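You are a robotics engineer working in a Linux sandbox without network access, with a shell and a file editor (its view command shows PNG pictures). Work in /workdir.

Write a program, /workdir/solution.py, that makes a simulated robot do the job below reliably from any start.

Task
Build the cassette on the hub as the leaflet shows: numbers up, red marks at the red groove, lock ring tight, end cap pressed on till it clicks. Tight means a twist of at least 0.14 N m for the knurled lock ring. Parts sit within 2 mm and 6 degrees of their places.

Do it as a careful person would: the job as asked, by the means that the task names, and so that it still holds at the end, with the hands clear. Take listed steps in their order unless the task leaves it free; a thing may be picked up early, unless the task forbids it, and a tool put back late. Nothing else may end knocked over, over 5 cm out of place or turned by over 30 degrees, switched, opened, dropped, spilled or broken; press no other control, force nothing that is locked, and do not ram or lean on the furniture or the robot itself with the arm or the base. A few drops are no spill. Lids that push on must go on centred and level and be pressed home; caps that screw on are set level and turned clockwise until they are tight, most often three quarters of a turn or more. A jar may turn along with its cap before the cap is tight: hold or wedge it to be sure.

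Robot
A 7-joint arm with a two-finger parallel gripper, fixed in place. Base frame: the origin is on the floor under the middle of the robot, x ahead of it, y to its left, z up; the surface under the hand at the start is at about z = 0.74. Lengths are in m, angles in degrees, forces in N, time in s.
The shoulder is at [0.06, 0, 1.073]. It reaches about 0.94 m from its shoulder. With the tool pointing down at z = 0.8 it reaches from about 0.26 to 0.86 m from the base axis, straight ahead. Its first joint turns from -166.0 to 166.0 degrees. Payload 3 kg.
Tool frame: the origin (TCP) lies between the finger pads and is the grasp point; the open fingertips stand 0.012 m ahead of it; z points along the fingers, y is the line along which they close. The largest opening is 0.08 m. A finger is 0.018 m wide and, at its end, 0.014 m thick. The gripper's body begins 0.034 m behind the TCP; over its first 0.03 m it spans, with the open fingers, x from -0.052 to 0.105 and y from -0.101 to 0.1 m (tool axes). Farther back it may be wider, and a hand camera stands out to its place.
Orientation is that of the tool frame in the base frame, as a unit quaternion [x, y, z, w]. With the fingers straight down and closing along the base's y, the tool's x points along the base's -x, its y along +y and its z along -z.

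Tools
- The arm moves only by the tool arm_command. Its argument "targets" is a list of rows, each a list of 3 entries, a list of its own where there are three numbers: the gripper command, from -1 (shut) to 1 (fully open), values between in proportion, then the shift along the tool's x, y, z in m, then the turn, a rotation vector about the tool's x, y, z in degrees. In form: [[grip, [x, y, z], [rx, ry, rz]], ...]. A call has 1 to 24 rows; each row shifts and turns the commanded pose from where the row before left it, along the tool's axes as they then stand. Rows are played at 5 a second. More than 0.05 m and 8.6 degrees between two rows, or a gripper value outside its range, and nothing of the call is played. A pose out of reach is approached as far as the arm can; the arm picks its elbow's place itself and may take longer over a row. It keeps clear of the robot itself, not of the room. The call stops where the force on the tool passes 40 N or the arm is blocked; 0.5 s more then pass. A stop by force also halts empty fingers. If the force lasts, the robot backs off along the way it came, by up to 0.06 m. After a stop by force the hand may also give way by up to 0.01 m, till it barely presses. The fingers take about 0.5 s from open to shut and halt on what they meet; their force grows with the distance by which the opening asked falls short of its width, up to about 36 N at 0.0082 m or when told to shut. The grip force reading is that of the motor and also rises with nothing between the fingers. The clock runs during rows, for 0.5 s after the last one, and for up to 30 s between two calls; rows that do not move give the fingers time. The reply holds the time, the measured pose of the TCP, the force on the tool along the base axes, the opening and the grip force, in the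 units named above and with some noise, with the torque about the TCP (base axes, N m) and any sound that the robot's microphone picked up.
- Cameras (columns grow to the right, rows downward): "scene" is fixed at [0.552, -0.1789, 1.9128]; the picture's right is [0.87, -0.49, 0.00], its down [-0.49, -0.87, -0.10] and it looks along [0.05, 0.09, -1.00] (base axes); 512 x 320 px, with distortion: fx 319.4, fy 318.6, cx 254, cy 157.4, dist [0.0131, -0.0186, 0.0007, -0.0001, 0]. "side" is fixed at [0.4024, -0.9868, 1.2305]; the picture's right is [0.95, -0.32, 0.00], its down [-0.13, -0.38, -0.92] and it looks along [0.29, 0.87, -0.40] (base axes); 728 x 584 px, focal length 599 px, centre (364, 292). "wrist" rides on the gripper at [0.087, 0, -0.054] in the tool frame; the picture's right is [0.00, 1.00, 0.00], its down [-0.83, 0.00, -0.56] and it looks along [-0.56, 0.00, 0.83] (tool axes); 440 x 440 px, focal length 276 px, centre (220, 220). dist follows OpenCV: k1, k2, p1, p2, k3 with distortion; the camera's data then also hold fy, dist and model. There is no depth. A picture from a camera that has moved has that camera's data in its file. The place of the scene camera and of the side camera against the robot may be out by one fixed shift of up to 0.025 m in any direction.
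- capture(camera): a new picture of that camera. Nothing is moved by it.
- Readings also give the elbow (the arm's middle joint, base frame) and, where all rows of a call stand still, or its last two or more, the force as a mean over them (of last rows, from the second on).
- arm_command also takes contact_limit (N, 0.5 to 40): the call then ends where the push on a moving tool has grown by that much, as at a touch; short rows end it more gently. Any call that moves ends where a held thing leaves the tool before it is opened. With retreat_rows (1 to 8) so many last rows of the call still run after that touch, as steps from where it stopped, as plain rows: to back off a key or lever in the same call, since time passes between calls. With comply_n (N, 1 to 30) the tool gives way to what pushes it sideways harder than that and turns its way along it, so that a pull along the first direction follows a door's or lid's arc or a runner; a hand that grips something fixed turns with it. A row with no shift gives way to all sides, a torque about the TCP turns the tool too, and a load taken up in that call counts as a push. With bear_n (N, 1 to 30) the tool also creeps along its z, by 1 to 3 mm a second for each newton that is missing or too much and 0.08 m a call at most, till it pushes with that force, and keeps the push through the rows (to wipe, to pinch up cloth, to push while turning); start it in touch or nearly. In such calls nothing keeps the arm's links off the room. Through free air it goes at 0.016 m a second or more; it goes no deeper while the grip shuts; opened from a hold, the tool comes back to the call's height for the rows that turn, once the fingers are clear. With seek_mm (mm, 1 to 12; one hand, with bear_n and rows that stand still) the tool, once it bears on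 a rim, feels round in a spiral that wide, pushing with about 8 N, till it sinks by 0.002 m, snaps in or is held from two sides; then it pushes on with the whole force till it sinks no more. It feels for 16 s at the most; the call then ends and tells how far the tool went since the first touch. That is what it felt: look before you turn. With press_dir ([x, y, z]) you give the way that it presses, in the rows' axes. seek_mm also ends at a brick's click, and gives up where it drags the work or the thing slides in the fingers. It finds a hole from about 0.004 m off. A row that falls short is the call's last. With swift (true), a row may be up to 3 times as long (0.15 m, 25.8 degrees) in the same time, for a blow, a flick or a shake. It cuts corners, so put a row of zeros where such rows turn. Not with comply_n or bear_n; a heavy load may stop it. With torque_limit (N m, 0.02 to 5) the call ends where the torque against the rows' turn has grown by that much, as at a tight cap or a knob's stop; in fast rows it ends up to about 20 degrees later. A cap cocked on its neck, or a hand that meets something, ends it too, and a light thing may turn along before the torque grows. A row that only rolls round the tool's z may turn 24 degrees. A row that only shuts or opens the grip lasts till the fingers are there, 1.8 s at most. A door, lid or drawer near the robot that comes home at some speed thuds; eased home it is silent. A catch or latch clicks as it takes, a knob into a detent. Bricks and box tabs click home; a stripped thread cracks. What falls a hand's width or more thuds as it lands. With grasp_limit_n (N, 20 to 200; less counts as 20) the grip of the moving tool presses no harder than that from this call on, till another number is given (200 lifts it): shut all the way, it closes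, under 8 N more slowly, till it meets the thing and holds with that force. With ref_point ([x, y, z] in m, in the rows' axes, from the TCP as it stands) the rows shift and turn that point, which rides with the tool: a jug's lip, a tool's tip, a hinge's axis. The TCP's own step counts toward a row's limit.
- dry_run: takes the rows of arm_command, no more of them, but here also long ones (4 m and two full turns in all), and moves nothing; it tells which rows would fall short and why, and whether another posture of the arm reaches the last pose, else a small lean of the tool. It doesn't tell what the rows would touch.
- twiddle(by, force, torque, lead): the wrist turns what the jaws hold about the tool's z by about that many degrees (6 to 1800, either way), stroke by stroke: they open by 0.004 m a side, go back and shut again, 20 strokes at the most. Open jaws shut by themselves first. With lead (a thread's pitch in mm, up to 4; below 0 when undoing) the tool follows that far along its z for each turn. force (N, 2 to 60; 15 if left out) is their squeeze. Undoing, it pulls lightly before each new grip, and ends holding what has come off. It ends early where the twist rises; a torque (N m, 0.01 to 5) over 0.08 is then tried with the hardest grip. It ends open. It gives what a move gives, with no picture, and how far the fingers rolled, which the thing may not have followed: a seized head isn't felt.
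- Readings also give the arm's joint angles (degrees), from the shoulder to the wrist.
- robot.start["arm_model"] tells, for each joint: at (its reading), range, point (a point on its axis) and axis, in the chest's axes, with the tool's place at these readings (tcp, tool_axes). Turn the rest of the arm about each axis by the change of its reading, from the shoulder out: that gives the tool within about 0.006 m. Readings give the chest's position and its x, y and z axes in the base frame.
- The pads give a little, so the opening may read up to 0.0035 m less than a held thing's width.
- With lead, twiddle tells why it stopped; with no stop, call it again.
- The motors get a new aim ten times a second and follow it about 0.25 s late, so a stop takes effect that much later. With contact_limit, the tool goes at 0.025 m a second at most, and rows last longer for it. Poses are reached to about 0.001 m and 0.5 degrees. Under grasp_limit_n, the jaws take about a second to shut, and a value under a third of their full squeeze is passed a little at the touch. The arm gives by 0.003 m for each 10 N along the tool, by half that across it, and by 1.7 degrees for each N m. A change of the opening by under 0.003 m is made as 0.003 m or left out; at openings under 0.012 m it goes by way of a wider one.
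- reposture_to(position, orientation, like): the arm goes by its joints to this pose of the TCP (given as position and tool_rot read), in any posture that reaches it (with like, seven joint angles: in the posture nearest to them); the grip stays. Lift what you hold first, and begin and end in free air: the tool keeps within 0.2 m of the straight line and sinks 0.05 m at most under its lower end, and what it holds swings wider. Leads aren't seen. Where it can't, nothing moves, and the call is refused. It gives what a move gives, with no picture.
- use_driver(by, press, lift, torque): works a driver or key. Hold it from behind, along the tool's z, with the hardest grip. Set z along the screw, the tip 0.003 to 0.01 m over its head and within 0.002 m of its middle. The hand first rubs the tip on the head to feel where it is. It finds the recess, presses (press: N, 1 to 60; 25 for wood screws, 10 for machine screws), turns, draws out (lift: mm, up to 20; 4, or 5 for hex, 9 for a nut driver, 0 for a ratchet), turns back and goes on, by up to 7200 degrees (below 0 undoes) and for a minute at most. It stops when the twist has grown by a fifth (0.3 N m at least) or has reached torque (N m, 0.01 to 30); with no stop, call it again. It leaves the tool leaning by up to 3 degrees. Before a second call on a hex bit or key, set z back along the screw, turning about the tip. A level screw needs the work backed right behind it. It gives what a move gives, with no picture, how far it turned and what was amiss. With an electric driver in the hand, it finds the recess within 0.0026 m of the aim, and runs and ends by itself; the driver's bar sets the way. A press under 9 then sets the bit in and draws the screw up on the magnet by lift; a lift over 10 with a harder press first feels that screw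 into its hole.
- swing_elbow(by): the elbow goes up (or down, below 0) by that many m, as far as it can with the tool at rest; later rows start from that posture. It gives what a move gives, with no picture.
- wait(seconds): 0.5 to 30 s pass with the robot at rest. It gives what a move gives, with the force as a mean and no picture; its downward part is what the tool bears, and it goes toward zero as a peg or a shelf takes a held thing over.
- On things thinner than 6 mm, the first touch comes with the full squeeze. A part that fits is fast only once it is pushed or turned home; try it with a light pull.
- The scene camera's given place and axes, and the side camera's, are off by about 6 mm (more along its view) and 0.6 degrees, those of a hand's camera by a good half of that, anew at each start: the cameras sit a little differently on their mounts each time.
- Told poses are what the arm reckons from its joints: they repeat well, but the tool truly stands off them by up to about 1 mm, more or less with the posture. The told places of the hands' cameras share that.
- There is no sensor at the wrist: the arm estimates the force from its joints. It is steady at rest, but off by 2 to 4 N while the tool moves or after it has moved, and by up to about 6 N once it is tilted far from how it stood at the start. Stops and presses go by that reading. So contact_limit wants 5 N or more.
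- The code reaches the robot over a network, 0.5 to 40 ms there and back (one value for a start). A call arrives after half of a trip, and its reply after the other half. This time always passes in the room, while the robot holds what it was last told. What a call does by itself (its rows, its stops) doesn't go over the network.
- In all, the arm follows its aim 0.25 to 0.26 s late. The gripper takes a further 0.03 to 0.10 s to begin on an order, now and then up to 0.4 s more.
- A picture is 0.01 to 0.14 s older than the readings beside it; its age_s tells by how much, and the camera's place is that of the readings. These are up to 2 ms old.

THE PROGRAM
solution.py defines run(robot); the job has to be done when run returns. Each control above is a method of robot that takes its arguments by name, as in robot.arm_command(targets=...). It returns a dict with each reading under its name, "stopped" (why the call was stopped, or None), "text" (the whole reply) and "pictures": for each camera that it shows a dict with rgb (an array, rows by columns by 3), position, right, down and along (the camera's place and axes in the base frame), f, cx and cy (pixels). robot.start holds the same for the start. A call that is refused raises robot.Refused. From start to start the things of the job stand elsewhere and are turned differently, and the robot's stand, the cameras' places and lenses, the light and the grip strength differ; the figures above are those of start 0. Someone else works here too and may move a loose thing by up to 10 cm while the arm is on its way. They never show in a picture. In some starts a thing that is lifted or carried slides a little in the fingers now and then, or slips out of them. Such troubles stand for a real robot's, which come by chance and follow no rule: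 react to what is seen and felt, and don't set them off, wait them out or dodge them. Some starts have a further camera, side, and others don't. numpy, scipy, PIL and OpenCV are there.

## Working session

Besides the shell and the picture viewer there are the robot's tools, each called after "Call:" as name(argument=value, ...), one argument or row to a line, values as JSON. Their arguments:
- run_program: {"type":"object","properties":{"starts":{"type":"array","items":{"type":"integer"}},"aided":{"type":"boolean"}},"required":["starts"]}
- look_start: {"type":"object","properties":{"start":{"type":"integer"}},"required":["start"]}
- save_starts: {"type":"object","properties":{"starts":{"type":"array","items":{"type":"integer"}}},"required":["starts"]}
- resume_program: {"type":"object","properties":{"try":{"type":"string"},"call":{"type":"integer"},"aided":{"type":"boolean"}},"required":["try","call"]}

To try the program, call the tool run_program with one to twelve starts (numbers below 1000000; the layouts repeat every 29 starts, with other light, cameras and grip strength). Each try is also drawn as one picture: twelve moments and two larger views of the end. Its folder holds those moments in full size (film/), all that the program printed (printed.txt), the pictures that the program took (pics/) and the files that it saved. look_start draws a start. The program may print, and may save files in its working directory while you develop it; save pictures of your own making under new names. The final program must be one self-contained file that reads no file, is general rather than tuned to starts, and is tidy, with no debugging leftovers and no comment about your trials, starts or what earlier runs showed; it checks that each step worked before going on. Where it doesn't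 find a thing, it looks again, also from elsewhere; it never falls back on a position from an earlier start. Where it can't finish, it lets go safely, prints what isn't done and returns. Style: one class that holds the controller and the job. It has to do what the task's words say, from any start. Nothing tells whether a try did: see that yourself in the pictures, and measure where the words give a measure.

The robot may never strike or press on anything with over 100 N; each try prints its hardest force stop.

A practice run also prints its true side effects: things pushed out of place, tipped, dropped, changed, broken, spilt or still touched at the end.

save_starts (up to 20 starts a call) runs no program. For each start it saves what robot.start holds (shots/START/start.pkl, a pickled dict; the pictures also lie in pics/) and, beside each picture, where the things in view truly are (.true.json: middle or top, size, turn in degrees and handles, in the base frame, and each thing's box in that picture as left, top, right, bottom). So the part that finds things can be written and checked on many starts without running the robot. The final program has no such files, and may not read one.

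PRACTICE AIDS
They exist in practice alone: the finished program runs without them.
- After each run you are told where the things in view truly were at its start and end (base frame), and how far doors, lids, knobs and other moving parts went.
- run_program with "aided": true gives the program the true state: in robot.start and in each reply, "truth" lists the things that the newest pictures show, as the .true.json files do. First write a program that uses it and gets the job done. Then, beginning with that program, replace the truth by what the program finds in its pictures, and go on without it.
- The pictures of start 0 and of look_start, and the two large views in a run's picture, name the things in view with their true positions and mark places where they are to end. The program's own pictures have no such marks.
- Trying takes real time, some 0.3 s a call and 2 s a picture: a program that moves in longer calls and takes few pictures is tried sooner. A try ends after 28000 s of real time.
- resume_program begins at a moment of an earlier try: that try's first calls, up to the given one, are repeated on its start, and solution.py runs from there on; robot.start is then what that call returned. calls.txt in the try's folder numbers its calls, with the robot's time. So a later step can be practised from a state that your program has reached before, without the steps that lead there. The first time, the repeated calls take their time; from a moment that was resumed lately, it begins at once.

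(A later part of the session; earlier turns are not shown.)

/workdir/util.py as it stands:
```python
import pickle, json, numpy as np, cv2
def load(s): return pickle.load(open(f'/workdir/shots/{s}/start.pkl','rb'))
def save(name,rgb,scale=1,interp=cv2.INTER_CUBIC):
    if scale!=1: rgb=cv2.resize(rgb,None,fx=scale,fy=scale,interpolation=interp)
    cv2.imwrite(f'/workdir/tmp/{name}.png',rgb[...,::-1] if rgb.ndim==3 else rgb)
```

View /workdir/tmp/scenes0.png

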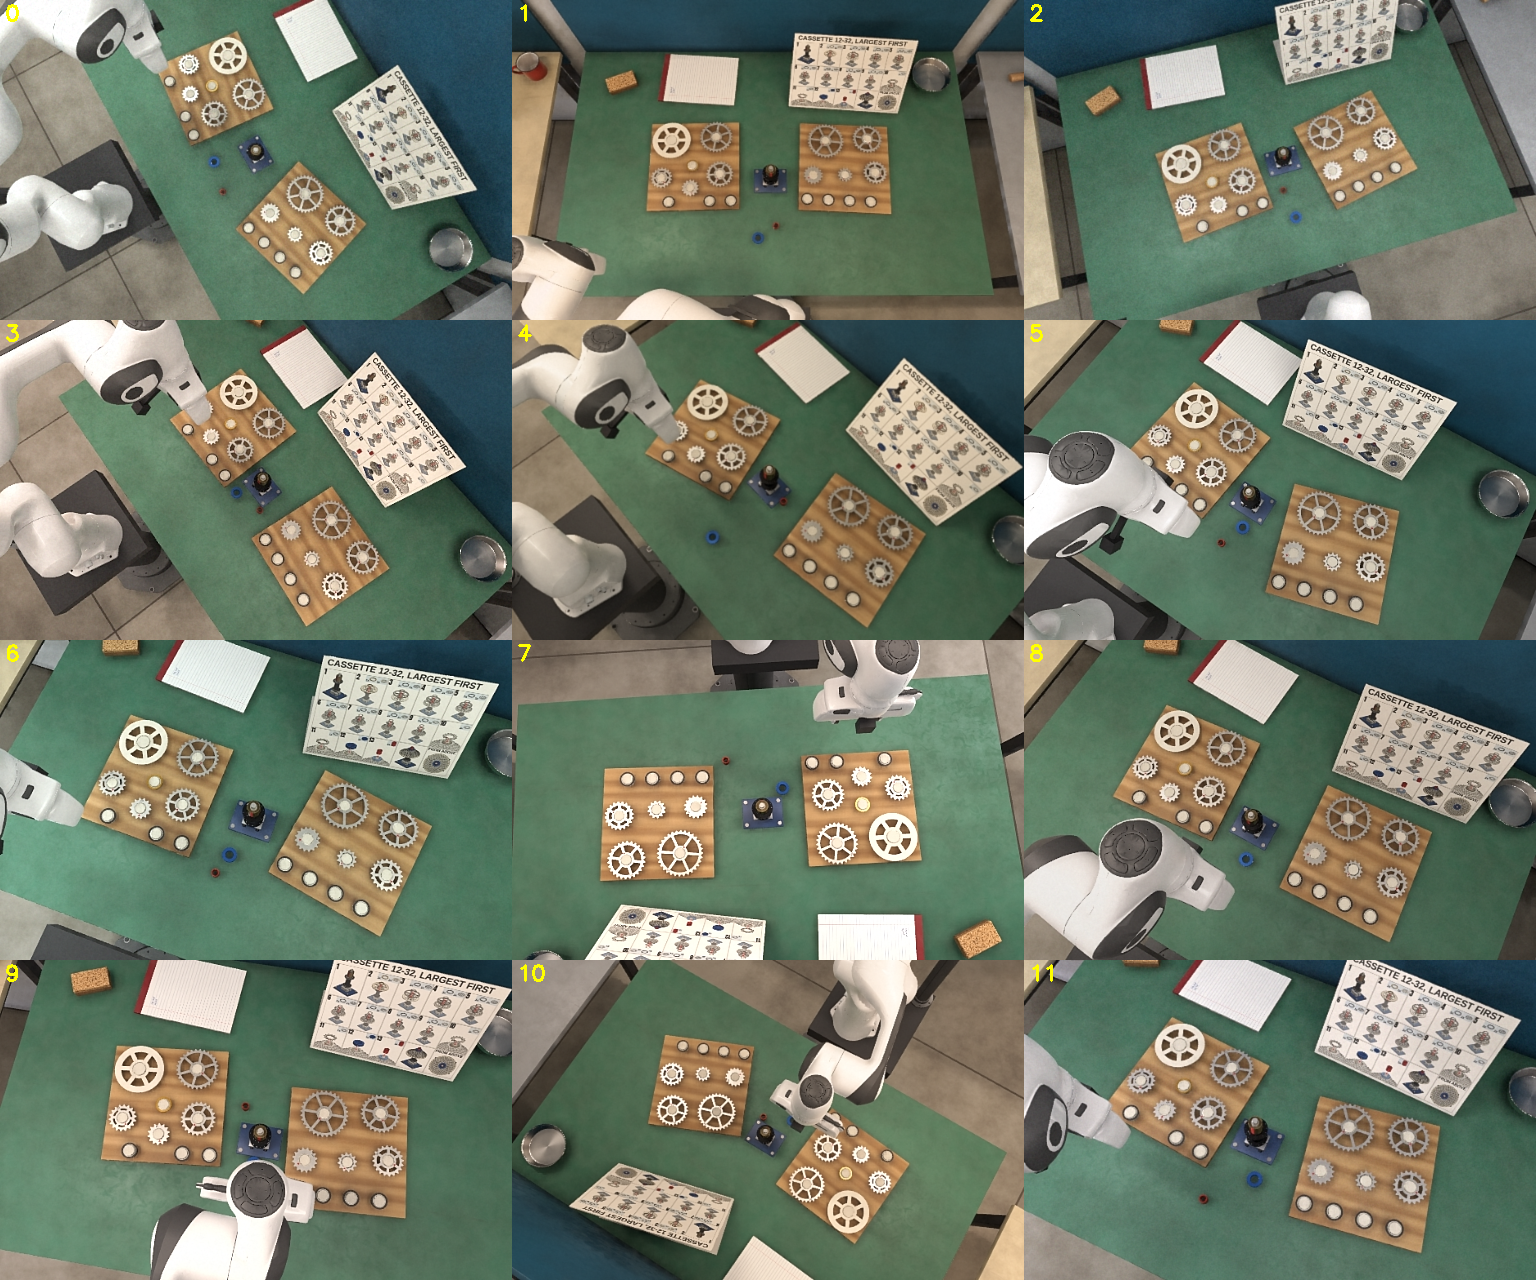

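View /workdir/tmp/scenes1.png

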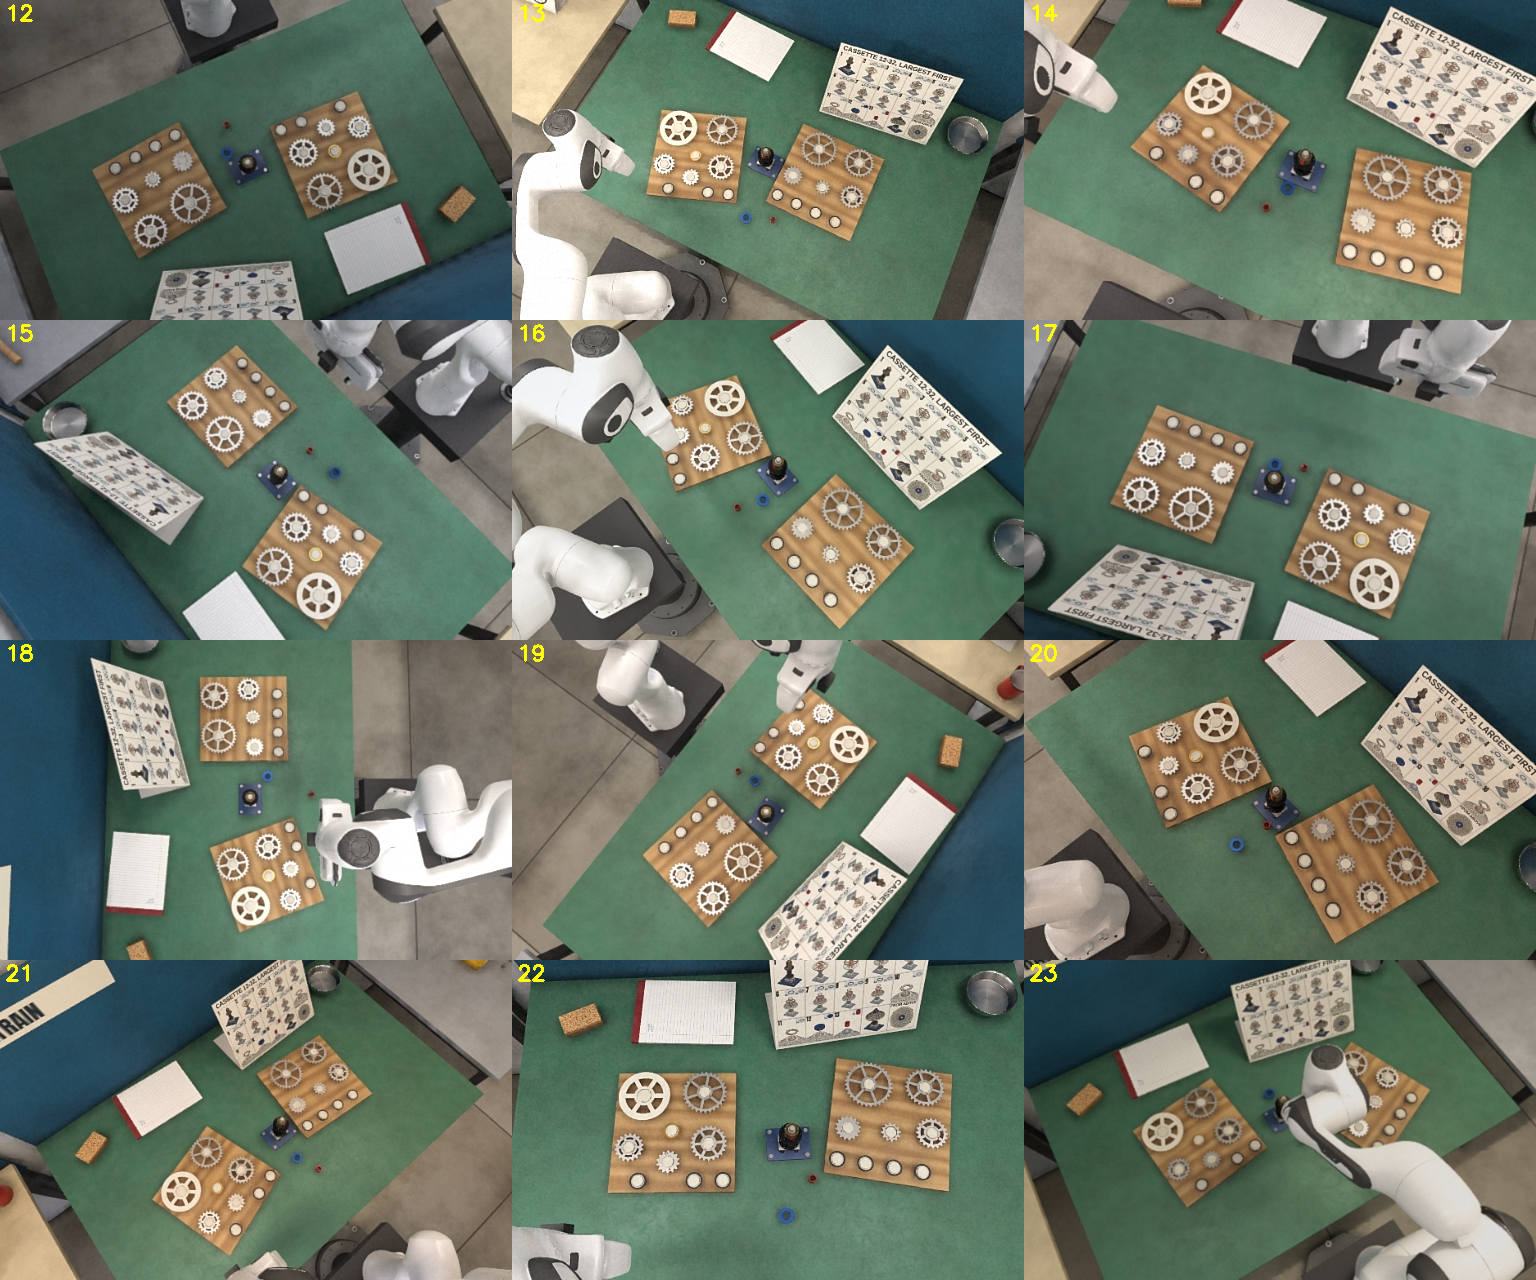

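```bash
cd /workdir; python3 -c "
from util import *
np.set_printoptions(precision=4,suppress=True,linewidth=200)
for i in range(29):
    names={}
    for c in ['scene','wrist','side']:
        for t in json.load(open(f'shots/{i}/pics/000_{c}.true.json'))['things']:
            names[(t['name'],tuple(t['centre']))]=t
    T={n[0]:t for n,t in names.items()}
    g=T['spoke guard']; s=T['twenty-six tooth sprocket']
    print(i,g['centre'],s['centre'],[int(T[n]['yaw']) for n in T], T['black spacer']['yaw'])
"
cat > base.py <<'E'
import numpy as np, pickle
from scipy.spatial.transform import Rotation as Rot
DOWN=Rot.from_quat([0,1,0,0])
def ori(yaw=0,pitch=0,roll=0):
    return Rot.from_euler('z',yaw,degrees=True)*DOWN*Rot.from_euler('y',pitch,degrees=True)*Rot.from_euler('x',roll,degrees=True)
class B:
    def __init__(s,robot):
        s.r=robot; s.take(robot.start); s.g=1.0; s.n=0
    def take(s,rep):
        s.rep=rep; s.p=np.array(rep['position']); s.R=Rot.from_quat(rep['tool_rot']); return rep
    def rows(s,p,R,step=0.04,ang=8.0,g=None):
        g=s.g if g is None else g
        d=np.array(p)-s.p; rv=(s.R.inv()*R).as_rotvec(degrees=True)
        n=int(max(1,np.ceil(np.linalg.norm(d)/step),np.ceil(np.linalg.norm(rv)/ang)))
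        out=[];Rc=s.R
        for i in range(n):
            out.append([g,Rc.inv().apply(d/n).tolist(),(rv/n).tolist()]); Rc=Rc*Rot.from_rotvec(rv/n,degrees=True)
        return out
    def go(s,p,R,step=0.04,ang=8.0,**k):
        while True:
            rows=s.rows(p,R,step,ang)
            rep=s.take(s.r.arm_command(targets=rows[:24],**k))
            if rep['stopped']: print('STOP',rep['stopped'])
            if len(rows)<=24 or rep['stopped']: break
        s.log('go',p,R)
        return rep
    def log(s,tag,p=None,R=None):
        r=s.rep
        e='' if p is None else 'err %s %.2f'%(np.round((s.p-p)*1000,1),np.degrees((s.R.inv()*R).magnitude()))
        print(tag,'t',r['clock'],r['position'],e,'F',r['ft_force'],'T',r['ft_torque'],'op',r['opening'],r['finger_force'],r['joint angles'])
    def grip(s,w,n=4,**k):
        s.g=float(np.clip(w/0.04-1,-1,1))
        s.take(s.r.arm_command(targets=[[s.g,[0,0,0],[0,0,0]]]*n,**k)); s.log('grip')
    def cap(s,name,cam='wrist'):
        rep=s.r.capture(camera=cam)
        pickle.dump(rep,open(f'c{s.n:03d}_{name}.pkl','wb')); s.n+=1
        return rep
    def look(s,target,yaw,pitch,dist):
        R=ori(yaw,pitch)
        cam=np.array(target)-R.apply([-0.5624,0,0.8268])*dist
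        return s.go(cam-R.apply([0.087,0,-0.054]),R)
E
cat base.py > solution.py; cat >> solution.py <<'E'
def run(robot):
    b=B(robot)
    print([ (t['name'],t['centre']) for t in robot.start['truth']])
    hub=np.array([0.60,-0.10,0.88])
    b.look([0.6,-0.1,0.8],0,20,0.4); rep=b.cap('over'); print(rep['text']); print(rep.keys()); print(rep['truth'])
    print(b.rep['text']); print(b.rep.keys(), b.rep['pictures'].keys())
    b.look([0.93,-0.30,0.86],-10,-15,0.30); b.cap('leaf')
    b.look([0.93,-0.22,0.88],-10,-15,0.19); b.cap('leaf')
    b.look([0.93,-0.40,0.88],-10,-15,0.19); b.cap('leaf')
    b.go([0.6,-0.1,1.05],ori())
    b.cap('hub')
    for n,xy in [('32',(0.681,-0.313)),('26',(0.741,-0.457)),('20',(0.624,-0.519)),('16',(0.538,-0.309)),('sp',(0.469,-0.389))]:
        b.look([*xy,0.765],0,34,0.15); b.cap(n)
    b.go([0.42,-0.3,1.05],ori())
    b.go([0.45,0.2,1.05],ori())
    for n,xy in [('guard',(0.693,0.269)),('29',(0.688,0.104)),('shim',(0.586,0.198)),('23',(0.542,0.102)),('18',(0.552,0.312))]:
        b.look([*xy,0.765],0,34,0.15); b.cap(n)
    b.go([0.45,0.2,1.05],ori())
E
```

```text
0 [0.693, 0.269, 0.765] [0.741, -0.457, 0.765] [-95, -95, -108, -95, -45, -53, -120, -13, -65, -128] -95.0
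1 [0.752, 0.366, 0.765] [0.756, -0.362, 0.765] [-89, -89, -128, -89, -39, -73, -114, -33, -59, -148] -89.0
2 [0.684, 0.351, 0.765] [0.699, -0.327, 0.765] [-85, -85, -114, -85, -35, -59, -110, -19, -55, -134] -85.0
3 [0.749, 0.134, 0.765] [0.716, -0.593, 0.765] [-89, -89, -130, -89, -39, -75, -114, -35, -59, -150] -89.0
4 [0.649, 0.217, 0.765] [0.776, -0.519, 0.765] [-72, -72, -115, -72, -22, -60, -97, -20, -42, -135] -72.0
5 [0.764, 0.124, 0.765] [0.737, -0.534, 0.765] [-96, -96, -108, -96, -46, -53, -121, -13, -66, -128] -96.0
6 [0.712, 0.176, 0.765] [0.705, -0.58, 0.765] [-91, -91, -136, -91, -41, -81, -116, -41, -61, -156] -91.0
7 [0.748, 0.375, 0.765] [0.763, -0.402, 0.765] [-91, -91, -127, -91, -41, -72, -116, -32, -61, -147] -91.0
8 [0.749, 0.308, 0.765] [0.773, -0.433, 0.765] [-85, -85, -122, -85, -35, -67, -110, -27, -55, -142] -85.0
9 [0.747, 0.372, 0.765] [0.728, -0.319, 0.765] [-84, -84, -121, -84, -34, -66, -109, -26, -54, -141] -84.0
10 [0.671, 0.319, 0.765] [0.688, -0.379, 0.765] [-95, -95, -101, -95, -45, -46, -120, -6, -65, -121] -95.0
11 [0.864, 0.317, 0.765] [0.866, -0.358, 0.765] [-95, -95, -116, -95, -45, -61, -120, -21, -65, -136] -95.0
12 [0.776, 0.263, 0.765] [0.664, -0.475, 0.765] [-92, -92, -119, -92, -42, -64, -117, -24, -62, -139] -92.0
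13 [0.621, 0.204, 0.765] [0.797, -0.462, 0.765] [-70, -70, -124, -70, -20, -69, -95, -29, -40, -144] -70.0
14 [0.757, 0.201, 0.765] [0.763, -0.526, 0.765] [-102, -102, -115, -102, -52, -60, -127, -20, -72, -135] -102.0
15 [0.853, 0.219, 0.765] [0.749, -0.543, 0.765] [-77, -77, -124, -77, -27, -69, -102, -29, -47, -144] -77.0
16 [0.635, 0.277, 0.765] [0.714, -0.422, 0.765] [-107, -107, -121, -107, -57, -66, -132, -26, -77, -141] -107.0
17 [0.784, 0.309, 0.765] [0.747, -0.419, 0.765] [-96, -96, -129, -96, -46, -74, -121, -34, -66, -149] -96.0
18 [0.598, 0.344, 0.765] [0.738, -0.445, 0.765] [-70, -70, -124, -70, -20, -69, -95, -29, -40, -144] -70.0
19 [0.688, 0.287, 0.765] [0.618, -0.429, 0.765] [-95, -95, -134, -95, -45, -79, -120, -39, -65, -154] -95.0
20 [0.647, 0.229, 0.765] [0.75, -0.47, 0.765] [-107, -107, -139, -107, -57, -84, -132, -44, -77, -159] -107.0
21 [0.703, 0.364, 0.765] [0.82, -0.389, 0.765] [-73, -73, -130, -73, -23, -75, -98, -35, -43, -150] -73.0
22 [0.751, 0.237, 0.765] [0.737, -0.539, 0.765] [-93, -93, -137, -93, -43, -82, -118, -42, -63, -157] -93.0
23 [0.799, 0.391, 0.765] [0.694, -0.323, 0.765] [-82, -82, -101, -82, -32, -46, -107, -6, -52, -121] -82.0
24 [0.729, 0.337, 0.765] [0.685, -0.456, 0.765] [-73, -73, -139, -73, -23, -84, -98, -44, -43, -159] -73.0
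25 [0.8, 0.24, 0.765] [0.769, -0.402, 0.765] [-91, -91, -109, -91, -41, -54, -116, -14, -61, -129] -91.0
26 [0.709, 0.202, 0.765] [0.75, -0.505, 0.765] [-100, -100, -117, -100, -50, -62, -125, -22, -70, -137] -100.0
27 [0.687, 0.268, 0.765] [0.687, -0.468, 0.765] [-91, -91, -127, -91, -41, -72, -116, -32, -61, -147] -91.0
28 [0.775, 0.346, 0.765] [0.821, -0.418, 0.765] [-78, -78, -129, -78, -28, -74, -103, -34, -48, -149] -78.0
```

```bash
cd /workdir; cat >> util.py <<'E'
np.set_printoptions(precision=4,suppress=True,linewidth=200)
def ray(c,uv):
    uv=np.atleast_2d(np.array(uv,float))
    K=np.array([[c['f'],0,c['cx']],[0,c.get('fy',c['f']),c['cy']],[0,0,1]])
    n=cv2.undistortPoints(uv[:,None],K,np.array(c.get('dist',np.zeros(5)),float))[:,0]
    d=n[:,:1]*c['right']+n[:,1:]*c['down']+c['along']
    return d/np.linalg.norm(d,axis=1,keepdims=True)
def tri(obs):
    A=np.zeros((3,3));b=np.zeros(3)
    for c,uv in obs:
        d=ray(c,uv)[0];M=np.eye(3)-np.outer(d,d);A+=M;b+=M@c['position']
    return np.linalg.solve(A,b)
def onz(c,uv,z):
    d=ray(c,uv); return c['position']+d*((z-c['position'][2])/d[:,2])[:,None]
def proj(c,P):
    P=np.asarray(P,float)-c['position']
    x=P@c['right'];y=P@c['down'];z=P@c['along']
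    x=x/z;y=y/z
    if 'dist' in c:
        k1,k2,p1,p2,k3=c['dist'];r=x*x+y*y;q=1+k1*r+k2*r*r+k3*r**3
        x,y=x*q+2*p1*x*y+p2*(r+2*x*x),y*q+p1*(r+2*y*y)+2*p2*x*y
    return np.stack([c['f']*x+c['cx'],c.get('fy',c['f'])*y+c['cy']],-1)
def ortho(c,xy,z,half,res):
    n=int(round(2*half/res)); g=(np.arange(n)-(n-1)/2)*res
    X,Y=np.meshgrid(g,-g)
    uv=proj(c,np.stack([X+xy[0],Y+xy[1],np.full_like(X,z)],-1)).astype(np.float32)
    return cv2.remap(c['rgb'],uv[...,0],uv[...,1],cv2.INTER_CUBIC)
E
python3 -c "
from util import *
p=load(0)['pictures'];sc=p['scene'];si=p['side']
for a,b in [((1192,196),(564,165)),((997,332),(479,308)),((1178,628),(637,439)),((767,449),(308.5,248)),((642,485),(223.5,328)),((668,575),(215.3,357.5)),((763,511),(299,345.6))]:
    print(tri([(sc,np.array(a)/3),(si,b)]))
"
```

```text
[ 1.0961 -0.0689  1.0045]
[ 0.9486 -0.0672  0.7388]
[ 0.9541 -0.4892  0.7348]
[ 0.6158 -0.0731  0.9006]
[ 0.4705 -0.022   0.7517]
[ 0.446  -0.1334  0.7576]
[ 0.583  -0.1211  0.7486]
```

```bash
cd /workdir; cat base.py > solution.py; cat >> solution.py <<'E'
def run(robot):
    b=B(robot)
    print([ (t['name'],t['centre']) for t in robot.start['truth']])
    hub=np.array([0.616,-0.073,0.88])
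    b.look([0.55,-0.07,0.8],0,20,0.35); rep=b.cap('over'); print(rep['text']); print(rep.keys()); print(rep['truth'])
    print(b.rep['text']); print(b.rep.keys(), b.rep['pictures'].keys())
    b.look([1.02,-0.28,0.87],-10,-20,0.32); b.cap('leaf')
    b.look([1.04,-0.19,0.91],-5,-24,0.18); b.cap('leaf')
    b.look([1.00,-0.17,0.83],-5,-20,0.18); b.cap('leaf')
    b.look([1.00,-0.36,0.85],-10,-20,0.19); b.cap('leaf')
    b.go([0.6,-0.1,1.05],ori())
    for yaw,pitch,d in [(0,34,0.16),(0,0,0.15),(-70,0,0.15),(70,0,0.15),(0,-30,0.15)]:
        b.look(hub,yaw,pitch,d); b.cap('hub')
    b.go([0.55,-0.1,1.05],ori())
    b.go([0.6,-0.3,1.0],ori())
    for n,xy in [('32',(0.681,-0.313)),('26',(0.741,-0.457)),('20',(0.624,-0.519)),('12',(0.59,-0.41)),('16',(0.538,-0.309)),('sp',(0.469,-0.389))]:
        b.look([*xy,0.765],-20,20,0.16); b.cap(n)
    b.go([0.42,-0.3,1.05],ori())
    b.go([0.45,0.2,1.05],ori())
    for n,xy in [('guard',(0.693,0.269)),('29',(0.688,0.144)),('shim',(0.586,0.198)),('23',(0.542,0.122)),('14',(0.51,0.215)),('18',(0.552,0.312))]:
        b.look([*xy,0.765],10,20,0.16); b.cap(n)
    b.go([0.42,0.2,1.0],ori())
    b.go([0.40,-0.05,1.0],ori())
    b.look([0.47,-0.022,0.75],0,0,0.14); b.cap('ring')
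    b.look([0.446,-0.133,0.75],0,0,0.14); b.cap('cap')
    b.go([0.40,-0.05,1.0],ori())
E
```

```text
(no output)
```

Call:
run_program(
  starts=[0],
  aided=true,
)

```text
start 0: the program ran to its end; ended at 64 s after 56 calls; force stops 0; side effects: none; picture: runs/003_start0/film.png
truly, at the start (base frame, m): spoke guard middle [0.693, 0.269, 0.765], turned -95.0 degrees; gold shim middle [0.586, 0.198, 0.765], turned -95.0 degrees; thirty-two tooth sprocket middle [0.681, -0.313, 0.765], turned -108.0 degrees; black spacer middle [0.439, 0.071, 0.765], turned -95.0 degrees; twenty-nine tooth sprocket middle [0.688, 0.104, 0.765], turned -45.0 degrees; black spacer middle [0.446, 0.146, 0.765], turned -95.0 degrees; twenty-six tooth sprocket middle [0.741, -0.457, 0.765], turned -53.0 degrees; black spacer middle [0.447, -0.317, 0.765], turned -73.0 degrees; twenty-three tooth sprocket middle [0.542, 0.102, 0.765], turned -120.0 degrees; black spacer middle [0.469, -0.389, 0.765], turned -73.0 degrees; twenty tooth sprocket middle [0.624, -0.519, 0.765], turned -13.0 degrees; black spacer middle [0.491, -0.461, 0.765], turned -73.0 degrees; eighteen tooth sprocket middle [0.552, 0.312, 0.765], turned -65.0 degrees; black spacer middle [0.513, -0.532, 0.765], turned -73.0 degrees; sixteen tooth sprocket middle [0.538, -0.309, 0.765], turned -128.0 degrees; black spacer middle [0.459, 0.29, 0.765], turned -95.0 degrees
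truly, at the end (base frame, m): spoke guard middle [0.693, 0.269, 0.765], turned -95.0 degrees; gold shim middle [0.586, 0.198, 0.765], turned -95.0 degrees; thirty-two tooth sprocket middle [0.681, -0.313, 0.765], turned -108.0 degrees; black spacer middle [0.439, 0.071, 0.765], turned -95.0 degrees; twenty-nine tooth sprocket middle [0.688, 0.104, 0.765], turned -45.0 degrees; black spacer middle [0.446, 0.146, 0.765], turned -95.0 degrees; twenty-six tooth sprocket middle [0.741, -0.457, 0.765], turned -53.0 degrees; black spacer middle [0.447, -0.317, 0.765], turned -73.0 degrees; twenty-three tooth sprocket middle [0.542, 0.102, 0.765], turned -120.0 degrees; black spacer middle [0.469, -0.389, 0.765], turned -73.0 degrees; twenty tooth sprocket middle [0.624, -0.519, 0.765], turned -13.0 degrees; black spacer middle [0.491, -0.461, 0.765], turned -73.0 degrees; eighteen tooth sprocket middle [0.552, 0.312, 0.765], turned -65.0 degrees; black spacer middle [0.513, -0.532, 0.765], turned -73.0 degrees; sixteen tooth sprocket middle [0.538, -0.309, 0.765], turned -128.0 degrees; black spacer middle [0.459, 0.29, 0.765], turned -95.0 degrees
[0.1, -0.05, 0.08] op 0.0799 0.1 [-32.0, 54.7, -5.8, 66.1, -0.8, 78.5, -16.1]
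go t 36.4 [0.5609, -0.3169, 0.8391] err [ 0.4  0.3 -0.5] 0.29 F [-0.5, 0.1, 1.0] T [0.11, -0.21, 0.18] op 0.0799 0.0 [-26.6, 36.0, -5.2, 99.9, -1.0, 63.8, -10.5]
go t 37.6 [0.4916, -0.398, 0.8394] err [ 0.1 -0.8 -0.2] 0.37 F [0.3, -0.1, 1.1] T [0.13, -0.02, -0.01] op 0.0799 0.1 [-33.2, 34.9, -8.6, 102.4, -2.3, 61.8, -19.3]
go t 39.6 [0.4211, -0.2998, 1.0503] err [1.1 0.2 0.3] 0.51 F [-1.1, -0.1, 0.8] T [0.18, -0.18, -0.05] op 0.0799 0.0 [-31.7, -12.0, -7.7, 135.2, -2.1, 56.9, -38.6]
go t 43.5 [0.4516, 0.199, 1.0505] err [ 1.6 -1.   0.5] 0.11 F [-0.7, 0.1, 0.8] T [0.21, -0.27, 0.08] op 0.0799 0.2 [-8.8, -20.9, 34.1, 140.2, 13.7, 58.0, 16.3]
go t 46.6 [0.7166, 0.2729, 0.8397] err [-0.  -0.3  0.1] 0.32 F [0.5, -1.9, 1.5] T [0.36, -0.13, -0.04] op 0.0799 0.1 [7.9, 63.4, 25.7, 54.8, -18.0, 85.3, 19.1]
go t 48.8 [0.7117, 0.1489, 0.8384] err [ 0.1  0.7 -1.2] 0.27 F [-1.8, -0.5, 0.7] T [0.32, -0.27, 0.18] op 0.0799 0.1 [-5.2, 53.1, 25.8, 74.5, -19.3, 77.3, 12.3]
go t 50.8 [0.6109, 0.201, 0.8401] err [ 1.3 -1.2  0.5] 0.34 F [-1.0, 0.2, 0.1] T [0.09, -0.14, 0.11] op 0.0799 0.1 [-7.9, 39.7, 30.8, 100.8, -16.9, 65.6, 20.4]
go t 52.0 [0.5654, 0.1265, 0.8397] err [-0.2  0.3  0.1] 0.52 F [-0.6, -0.1, -0.5] T [0.12, -0.06, 0.07] op 0.0799 0.1 [-15.8, 29.5, 30.6, 117.2, -15.7, 58.0, 14.9]
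go t 53.2 [0.5332, 0.2182, 0.8392] err [-0.4 -1.  -0.4] 0.29 F [0.1, -1.3, 1.2] T [0.28, -0.17, 0.04] op 0.0799 0.1 [-8.5, 30.5, 33.1, 117.1, -13.7, 57.6, 22.8]
go t 54.5 [0.5752, 0.3165, 0.8401] err [-0.4  0.3  0.5] 0.36 F [-0.6, -0.3, 1.0] T [0.28, -0.09, 0.03] op 0.0799 0.0 [1.7, 42.9, 32.9, 96.8, -15.9, 66.1, 30.1]
go t 56.5 [0.4202, 0.1992, 0.9996] err [ 0.2 -0.8 -0.4] 0.41 F [0.3, -0.8, -0.3] T [0.16, 0.02, -0.06] op 0.0799 0.1 [-8.5, -22.6, 37.6, 149.1, 17.8, 50.1, 15.4]
go t 59.2 [0.4003, -0.0489, 0.9999] err [ 0.3  1.1 -0.1] 0.34 F [-0.7, -0.7, 1.5] T [0.23, -0.16, 0.06] op 0.0799 0.0 [-21.0, -31.9, 13.5, 160.3, 8.9, 51.5, -15.2]
go t 61.1 [0.478, -0.0223, 0.8118] err [-0.3 -0.3  0. ] 0.20 F [-0.3, -0.6, 0.4] T [0.29, -0.07, 0.14] op 0.0799 0.1 [-20.9, 12.5, 15.5, 151.9, -11.4, 16.5, 5.1]
go t 62.3 [0.4543, -0.1328, 0.8118] err [0.  0.2 0. ] 0.50 F [-0.6, -0.3, 1.6] T [0.15, 0.01, 0.17] op 0.0799 0.0 [-32.9, 11.9, 12.4, 152.5, -8.2, 16.0, -12.6]
go t 64.3 [0.3998, -0.0491, 1.0] err [-0.2  0.9  0. ] 0.43 F [0.5, -1.4, 1.4] T [0.46, -0.17, 0.0] op 0.0799 0.1 [-26.7, -33.2, 19.6, 160.5, 13.1, 51.7, -18.4]
```

```bash
cd /workdir; ls runs/003_start0 runs/003_start0/pics | head -80; head -c 9000 runs/003_start0/printed.txt; head -20 runs/003_start0/calls.txt
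```

```text
runs/003_start0:
c000_over.pkl
c001_leaf.pkl
c002_leaf.pkl
c003_leaf.pkl
c004_leaf.pkl
c005_hub.pkl
c006_hub.pkl
c007_hub.pkl
c008_hub.pkl
c009_hub.pkl
c010_32.pkl
c011_26.pkl
c012_20.pkl
c013_12.pkl
c014_16.pkl
c015_sp.pkl
c016_guard.pkl
c017_29.pkl
c018_shim.pkl
c019_23.pkl
c020_14.pkl
c021_18.pkl
c022_ring.pkl
c023_cap.pkl
calls.txt
film
film.png
pics
printed.txt
solution.py

runs/003_start0/pics:
000_scene.json
000_scene.png
000_side.json
000_side.png
000_wrist.json
000_wrist.png
002_wrist.json
002_wrist.png
005_wrist.json
005_wrist.png
007_wrist.json
007_wrist.png
009_wrist.json
009_wrist.png
011_wrist.json
011_wrist.png
015_wrist.json
015_wrist.png
017_wrist.json
017_wrist.png
020_wrist.json
020_wrist.png
022_wrist.json
022_wrist.png
025_wrist.json
025_wrist.png
030_wrist.json
030_wrist.png
032_wrist.json
032_wrist.png
034_wrist.json
034_wrist.png
036_wrist.json
036_wrist.png
039_wrist.json
039_wrist.png
041_wrist.json
041_wrist.png
046_wrist.json
046_wrist.png
049_wrist.json
049_wrist.png
051_wrist.json
051_wrist.png
053_wrist.json
053_wrist.png
055_wrist.json
[('spoke guard', [0.693, 0.269, 0.765]), ('gold shim', [0.586, 0.198, 0.765]), ('thirty-two tooth sprocket', [0.681, -0.313, 0.765]), ('black spacer', [0.439, 0.071, 0.765]), ('twenty-nine tooth sprocket', [0.688, 0.104, 0.765]), ('black spacer', [0.446, 0.146, 0.765]), ('twenty-six tooth sprocket', [0.741, -0.457, 0.765]), ('black spacer', [0.447, -0.317, 0.765]), ('twenty-three tooth sprocket', [0.542, 0.102, 0.765]), ('black spacer', [0.469, -0.389, 0.765]), ('twenty tooth sprocket', [0.624, -0.519, 0.765]), ('black spacer', [0.491, -0.461, 0.765]), ('eighteen tooth sprocket', [0.552, 0.312, 0.765]), ('black spacer', [0.513, -0.532, 0.765]), ('sixteen tooth sprocket', [0.538, -0.309, 0.765]),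 ('black spacer', [0.459, 0.29, 0.765])]
go t 2.4 [0.527, -0.0702, 1.0589] err [-0.3 -0.2  0.1] 0.14 F [-0.7, -1.6, 1.4] T [0.37, -0.22, 0.12] op 0.0799 0.0 [11.5, -0.3, -18.9, 118.1, -2.6, 82.0, -6.5]
taken
dict_keys(['stopped', 'text', 'taken', 'truth', 'pictures'])
[{'name': 'spoke guard', 'centre': [0.693, 0.269, 0.765], 'size': [0.141, 0.141, 0.002], 'yaw': -95.0, 'tilt': 0, 'foot_top_z': [0.764, 0.766]}, {'name': 'gold shim', 'centre': [0.586, 0.198, 0.765], 'size': [0.042, 0.043, 0.002], 'yaw': -95.0, 'tilt': 0, 'foot_top_z': [0.764, 0.766]}, {'name': 'thirty-two tooth sprocket', 'centre': [0.681, -0.313, 0.765], 'size': [0.134, 0.134, 0.002], 'yaw': -108.0, 'tilt': 0, 'foot_top_z': [0.764, 0.766]}, {'name': 'black spacer', 'centre': [0.439, 0.071, 0.765], 'size': [0.042, 0.043, 0.002], 'yaw': -95.0, 'tilt': 0, 'foot_top_z': [0.764, 0.766]}, {'name': 'twenty-nine tooth sprocket', 'centre': [0.688, 0.104, 0.765], 'size': [0.121, 0.121, 0.002], 'yaw': -45.0, 'tilt': 0, 'foot_top_z': [0.764, 0.766]}, {'name': 'black spacer', 'centre': [0.446, 0.146, 0.765], 'size': [0.042, 0.043, 0.002], 'yaw': -95.0, 'tilt': 0, 'foot_top_z': [0.764, 0.766]}, {'name': 'twenty-six tooth sprocket', 'centre': [0.741, -0.457, 0.765], 'size': [0.109, 0.109, 0.002], 'yaw': -53.0, 'tilt': 0, 'foot_top_z': [0.764, 0.766]}, {'name': 'black spacer', 'centre': [0.447, -0.317, 0.765], 'size': [0.042, 0.043, 0.002], 'yaw': -73.0, 'tilt': 0, 'foot_top_z': [0.764, 0.766]}, {'name': 'twenty-three tooth sprocket', 'centre': [0.542, 0.102, 0.765], 'size': [0.097, 0.097, 0.002], 'yaw': -120.0, 'tilt': 0, 'foot_top_z': [0.764, 0.766]}, {'name': 'black spacer', 'centre': [0.469, -0.389, 0.765], 'size': [0.042, 0.043, 0.002], 'yaw': -73.0, 'tilt': 0, 'foot_top_z': [0.764, 0.766]}, {'name': 'twenty tooth sprocket',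 'centre': [0.624, -0.519, 0.765], 'size': [0.085, 0.085, 0.002], 'yaw': -13.0, 'tilt': 0, 'foot_top_z': [0.764, 0.766]}, {'name': 'black spacer', 'centre': [0.491, -0.461, 0.765], 'size': [0.042, 0.043, 0.002], 'yaw': -73.0, 'tilt': 0, 'foot_top_z': [0.764, 0.766]}, {'name': 'eighteen tooth sprocket', 'centre': [0.552, 0.312, 0.765], 'size': [0.077, 0.077, 0.002], 'yaw': -65.0, 'tilt': 0, 'foot_top_z': [0.764, 0.766]}, {'name': 'black spacer', 'centre': [0.513, -0.532, 0.765], 'size': [0.042, 0.043, 0.002], 'yaw': -73.0, 'tilt': 0, 'foot_top_z': [0.764, 0.766]}, {'name': 'sixteen tooth sprocket', 'centre': [0.538, -0.309, 0.765], 'size': [0.068, 0.067, 0.002], 'yaw': -128.0, 'tilt': 0, 'foot_top_z': [0.764, 0.766]}, {'name': 'black spacer', 'centre': [0.459, 0.29, 0.765], 'size': [0.042, 0.043, 0.002], 'yaw': -95.0, 'tilt': 0, 'foot_top_z': [0.764, 0.766]}]
clock: 2.4
position: [0.527, -0.0702, 1.0589]
tool_rot: [0.001, 0.985, 0.0, -0.173]
ft_force: [-0.7, -1.6, 1.4]
ft_torque: [0.37, -0.22, 0.12]
opening: 0.0799
finger_force: 0.0
joint angles: [11.5, -0.3, -18.9, 118.1, -2.6, 82.0, -6.5]
elbow: [0.14, -0.011, 1.3891]
joints allow a turn about the tool's z of: [120.0, -200.0]
chest position: [-0.0001, 0.0001, 1.073]
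chest axes: [[1.0, -0.0001, 0.0], [0.0001, 1.0, 0.0], [0.0, 0.0, 1.0]]
dict_keys(['stopped', 'text', 'clock', 'position', 'tool_rot', 'ft_force', 'ft_torque', 'opening', 'finger_force', 'joint angles', 'elbow', "joints allow a turn about the tool's z of", 'chest position', 'chest axes', 'truth', 'pictures']) dict_keys([])
go t 5.8 [0.8638, -0.2503, 1.0367] err [0.8 2.  0.6] 0.18 F [-1.0, -0.5, -1.4] T [0.22, -0.22, -0.02] op 0.0799 0.0 [-9.2, 51.4, -16.3, 52.7, 18.1, 57.7, -14.3]
go t 7.1 [0.8936, -0.2343, 1.0244] err [-95.  -48.8  33.6] 4.51 F [-1.0, -0.7, 1.3] T [0.22, -0.02, 0.08] op 0.0799 0.0 [-12.9, 67.7, -13.2, 24.8, 16.0, 67.4, -10.7]
go t 8.8 [0.8958, -0.2295, 1.0147] err [-58.6 -63.5 100.5] 3.46 F [-0.7, -0.7, 0.6] T [0.35, -0.1, 0.1] op 0.0799 0.1 [-13.2, 65.1, -8.6, 30.5, 11.5, 64.2, -10.1]
go t 9.6 [0.896, -0.2304, 1.0138] err [-50.9 120.2  73.7] 1.79 F [-0.8, -1.0, 1.9] T [0.3, -0.11, 0.06] op 0.0799 0.0 [-13.4, 66.2, -8.5, 28.7, 11.4, 64.8, -10.0]
go t 12.4 [0.5993, -0.1, 1.0487] err [-0.7  0.  -1.3] 0.11 F [-0.6, 0.8, 0.4] T [0.13, -0.08, 0.04] op 0.0799 0.1 [-8.9, 1.4, -1.6, 120.2, 0.0, 58.4, -10.7]
go t 13.9 [0.6584, -0.0734, 0.9484] err [ 1.1 -0.4  1.8] 0.28 F [-0.8, 1.6, 3.3] T [0.16, -0.3, 0.23] op 0.0799 0.1 [-5.5, 39.1, -0.5, 77.4, -3.0, 97.1, -5.4]
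go t 15.5 [0.6186, -0.0725, 0.949] err [-0.   0.5 -1. ] 0.16 F [0.1, 0.4, 0.5] T [0.18, -0.09, 0.22] op 0.0799 0.0 [-7.4, 11.5, 0.1, 123.0, -0.1, 45.7, -7.4]
go t 18.1 [0.6167, -0.0759, 0.9498] err [-0.2 -0.4 -0.2] 0.34 F [0.1, -0.1, 0.6] T [0.1, -0.01, 0.13] op 0.0799 0.1 [-1.2, 11.3, -6.7, 123.2, 2.1, 45.7, 61.1]
go t 22.4 [0.6172, -0.0701, 0.9498] err [ 0.3  0.4 -0.2] 0.26 F [-0.9, -0.2, 1.7] T [0.13, -0.08, 0.06] op 0.0799 0.1 [-13.1, 11.3, 6.1, 123.2, -1.8, 45.8, -76.0]
go t 25.0 [0.5834, -0.0729, 0.9424] err [0.1 0.1 0.4] 0.29 F [-0.2, 0.1, 0.9] T [0.08, -0.23, 0.0] op 0.0799 0.1 [-13.2, 4.0, 12.0, 145.9, 46.3, 0.1, -47.7]
go t 27.4 [0.5496, -0.0989, 1.0487] err [-0.4  1.1 -1.3] 0.38 F [-0.4, 0.0, 1.0] T [0.22, -0.22, -0.05] op 0.0799 0.1 [-13.5, -6.7, 2.1, 129.8, -0.1, 56.9, -11.4]
go t 29.1 [0.5998, -0.3006, 1.0009] err [-0.2 -0.6  0.9] 0.60 F [-1.0, -0.6, -0.1] T [0.23, -0.15, 0.11] op 0.0799 0.1 [-23.2, 15.9, -6.5, 108.3, 2.6, 55.8, -30.6]
go t 30.8 [0.7027, -0.3217, 0.84] err [-0.8 -0.5  0.4] 0.21 F [0.6, 0.8, 1.4] T [0.15, -0.03, 0.12] op 0.0799 0.1 [-22.3, 64.5, -7.5, 48.4, 4.3, 87.4, -7.8]
go t 32.6 [0.7097, -0.3386, 0.8401] err [-53.8 126.6   0.5] 0.38 F [-0.2, 0.9, 0.9] T [0.17, -0.13, 0.22] op 0.0799 0.0 [-24.9, 76.0, -6.8, 27.2, 3.8, 96.7, -8.1]
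go t 33.4 [0.7045, -0.347, 0.8396] err [ 58.  180.2   0. ] 0.34 F [0.2, 0.0, 1.0] T [0.23, -0.14, 0.28] op 0.0799 0.0 [-25.7, 77.4, -6.9, 24.6, 3.7, 97.9, -8.8]
go t 35.0 [0.6128, -0.4178, 0.8404] err [0.3 0.4 0.8] 0.36 F [0.1, 0.1, 0.3] T [0.1, -0.05, 0.08] op 0.0799 0.1 [-32.0, 54.7, -5.8, 66.1, -0.8, 78.5, -16.1]
go t 36.4 [0.5609, -0.3169, 0.8391] err [ 0.4  0.3 -0.5] 0.29 F [-0.5, 0.1, 1.0] T [0.11, -0.21, 0.18] op 0.0799 0.0 [-26.6, 36.0, -5.2, 99.9, -1.0, 63.8, -10.5]
go t 37.6 [0.4916, -0.398, 0.8394] err [ 0.1 -0.8 -0.2] 0.37 F [0.3, -0.1, 1.1] T [0.13, -0.02, -0.01] op 0.0799 0.1 [-33.2, 34.9, -8.6, 102.4, -2.3, 61.8, -19.3]
go t 39.6 [0.4211, -0.2998, 1.0503] err [1.1 0.2 0.3] 0.51 F [-1.1, -0.1, 0.8] T [0.18, -0.18, -0.05] op 0.0799 0.0 [-31.7, -12.0, -7.7, 135.2, -2.1, 56.9, -38.6]
go t 43.5 [0.4516, 0.199, 1.0505] err [ 1.6 -1.   0.5] 0.11 F [-0.7, 0.1, 0.8] T [0.21, -0.27, 0.08] op 0.0799 0.2 [-8.8, -20.9, 34.1, 140.2, 13.7, 58.0, 16.3]
go t 46.6 [0.7166, 0.2729, 0.8397] err [-0.  -0.3  0.1] 0.32 F [0.5, -1.9, 1.5] T [0.36, -0.13, -0.04] op 0.0799 0.1 [7.9, 63.4, 25.7, 54.8, -18.0, 85.3, 19.1]
go t 48.8 [0.7117, 0.1489, 0.8384] err [ 0.1  0.7 -1.2] 0.27 F [-1.8, -0.5, 0.7] T [0.32, -0.27, 0.18] op 0.0799 0.1 [-5.2, 53.1, 25.8, 74.5, -19.3, 77.3, 12.3]
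go t 50.8 [0.6109, 0.201, 0.8401] err [ 1.3 -1.2  0.5] 0.34 F [-1.0, 0.2, 0.1] T [0.09, -0.14, 0.11] op 0.0799 0.1 [-7.9, 39.7, 30.8, 100.8, -16.9, 65.6, 20.4]
go t 52.0 [0.5654, 0.1265, 0.8397] err [-0.2  0.3  0.1] 0.52 F [-0.6, -0.1, -0.5] T [0.12, -0.06, 0.07] op 0.0799 0.1 [-15.8, 29.5, 30.6, 117.2, -15.7, 58.0, 14.9]
go t 53.2 [0.5332, 0.2182, 0.8392] err [-0.4 -1.  -0.4] 0.29 F [0.1, -1.3, 1.2] T [0.28, -0.17, 0.04] op 0.0799 0.1 [-8.5, 30.5, 33.1, 117.1, -13.7, 57.6, 22.8]
go t 54.5 [0.5752, 0.3165, 0.8401] err [-0.4  0.3  0.5] 0.36 F [-0.6, -0.3, 1.0] T [0.28, -0.09, 0.03] op 0.0799 0.0 [1.7, 42.9, 32.9, 96.8, -15.9, 66.1, 30.1]
go t 56.5 [0.4202, 0.1992, 0.9996] err [ 0.2 -0.8 -0.4] 0.41 F [0.3, -0.8, -0.3] T [0.16, 0.02, -0.06] op 0.0799 0.1 [-8.5, -22.6, 37.6, 149.1, 17.8, 50.1, 15.4]
go t 59.2 [0.4003, -0.0489, 0.9999] err [ 0.3  1.1 -0.1] 0.34 F [-0.7, -0.7, 1.5] T [0.23, -0.16, 0.06] op 0.0799 0.0 [-21.0, -31.9, 13.5, 160.3, 8.9, 51.5, -15.2]
go t 61.1 [0.478, -0.0223, 0.8118] err [-0.3 -0.3  0. ] 0.20 F [-0.3, -0.6, 0.4] T [0.29, -0.07, 0.14] op 0.0799 0.1 [-20.9, 12.5, 15.5, 151.9, -11.4, 16.5, 5.1]
go t 62.3 [0.4543, -0.1328, 0.8118] err [0.  0.2 0. ] 0.50 F [-0.6, -0.3, 1.6] T [0.15, 0.01, 0.17] op 0.0799 0.0 [-32.9, 11.9, 12.4, 152.5, -8.2, 16.0, -12.6]
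go t 64.3 [0.3998, -0.0491, 1.0] err [-0.2  0.9  0. ] 0.43 F [0.5, -1.4, 1.4] T [0.46, -0.171 2.4 s arm_command
2 2.4 s capture
3 5.8 s arm_command
4 5.8 s capture
5 7.1 s arm_command
6 7.2 s capture
7 8.8 s arm_command
8 8.8 s capture
9 9.6 s arm_command
10 9.6 s capture
11 12.4 s arm_command
12 13.9 s arm_command
13 13.9 s capture
14 15.5 s arm_command
15 15.6 s capture
16 18.1 s arm_command
17 18.1 s capture
18 22.4 s arm_command
19 22.4 s capture
20 25.0 s arm_command
```

```bash
cd /workdir; cat >> util.py <<'E'
import glob
def caps(run):
    out={}
    for f in sorted(glob.glob(f'/workdir/runs/{run}/c[0-9]*.pkl')):
        d=pickle.load(open(f,'rb')); out[f.split('/')[-1][1:-4]]=list(d['pictures'].values())[0]
    return out
def sheet(name,ims,cols,scale=1,labels=None):
    ims=[cv2.resize(i,None,fx=scale,fy=scale,interpolation=cv2.INTER_CUBIC) if scale!=1 else i.copy() for i in ims]
    if labels:
        for i,l in zip(ims,labels): cv2.putText(i,str(l),(4,16),0,0.55,(255,255,0),1,cv2.LINE_AA)
    while len(ims)%cols: ims.append(np.zeros_like(ims[0]))
    save(name,np.vstack([np.hstack(ims[r:r+cols]) for r in range(0,len(ims),cols)]))
E
python3 -c "
from util import *
C=caps('003_start0');k=list(C)
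sheet('a',[C[i]['rgb'] for i in k[1:5]],2,2,k[1:5])
sheet('b',[C[i]['rgb'] for i in [k[0]]+k[5:10]],3,1.4)
"
```

```text
(no output)
```

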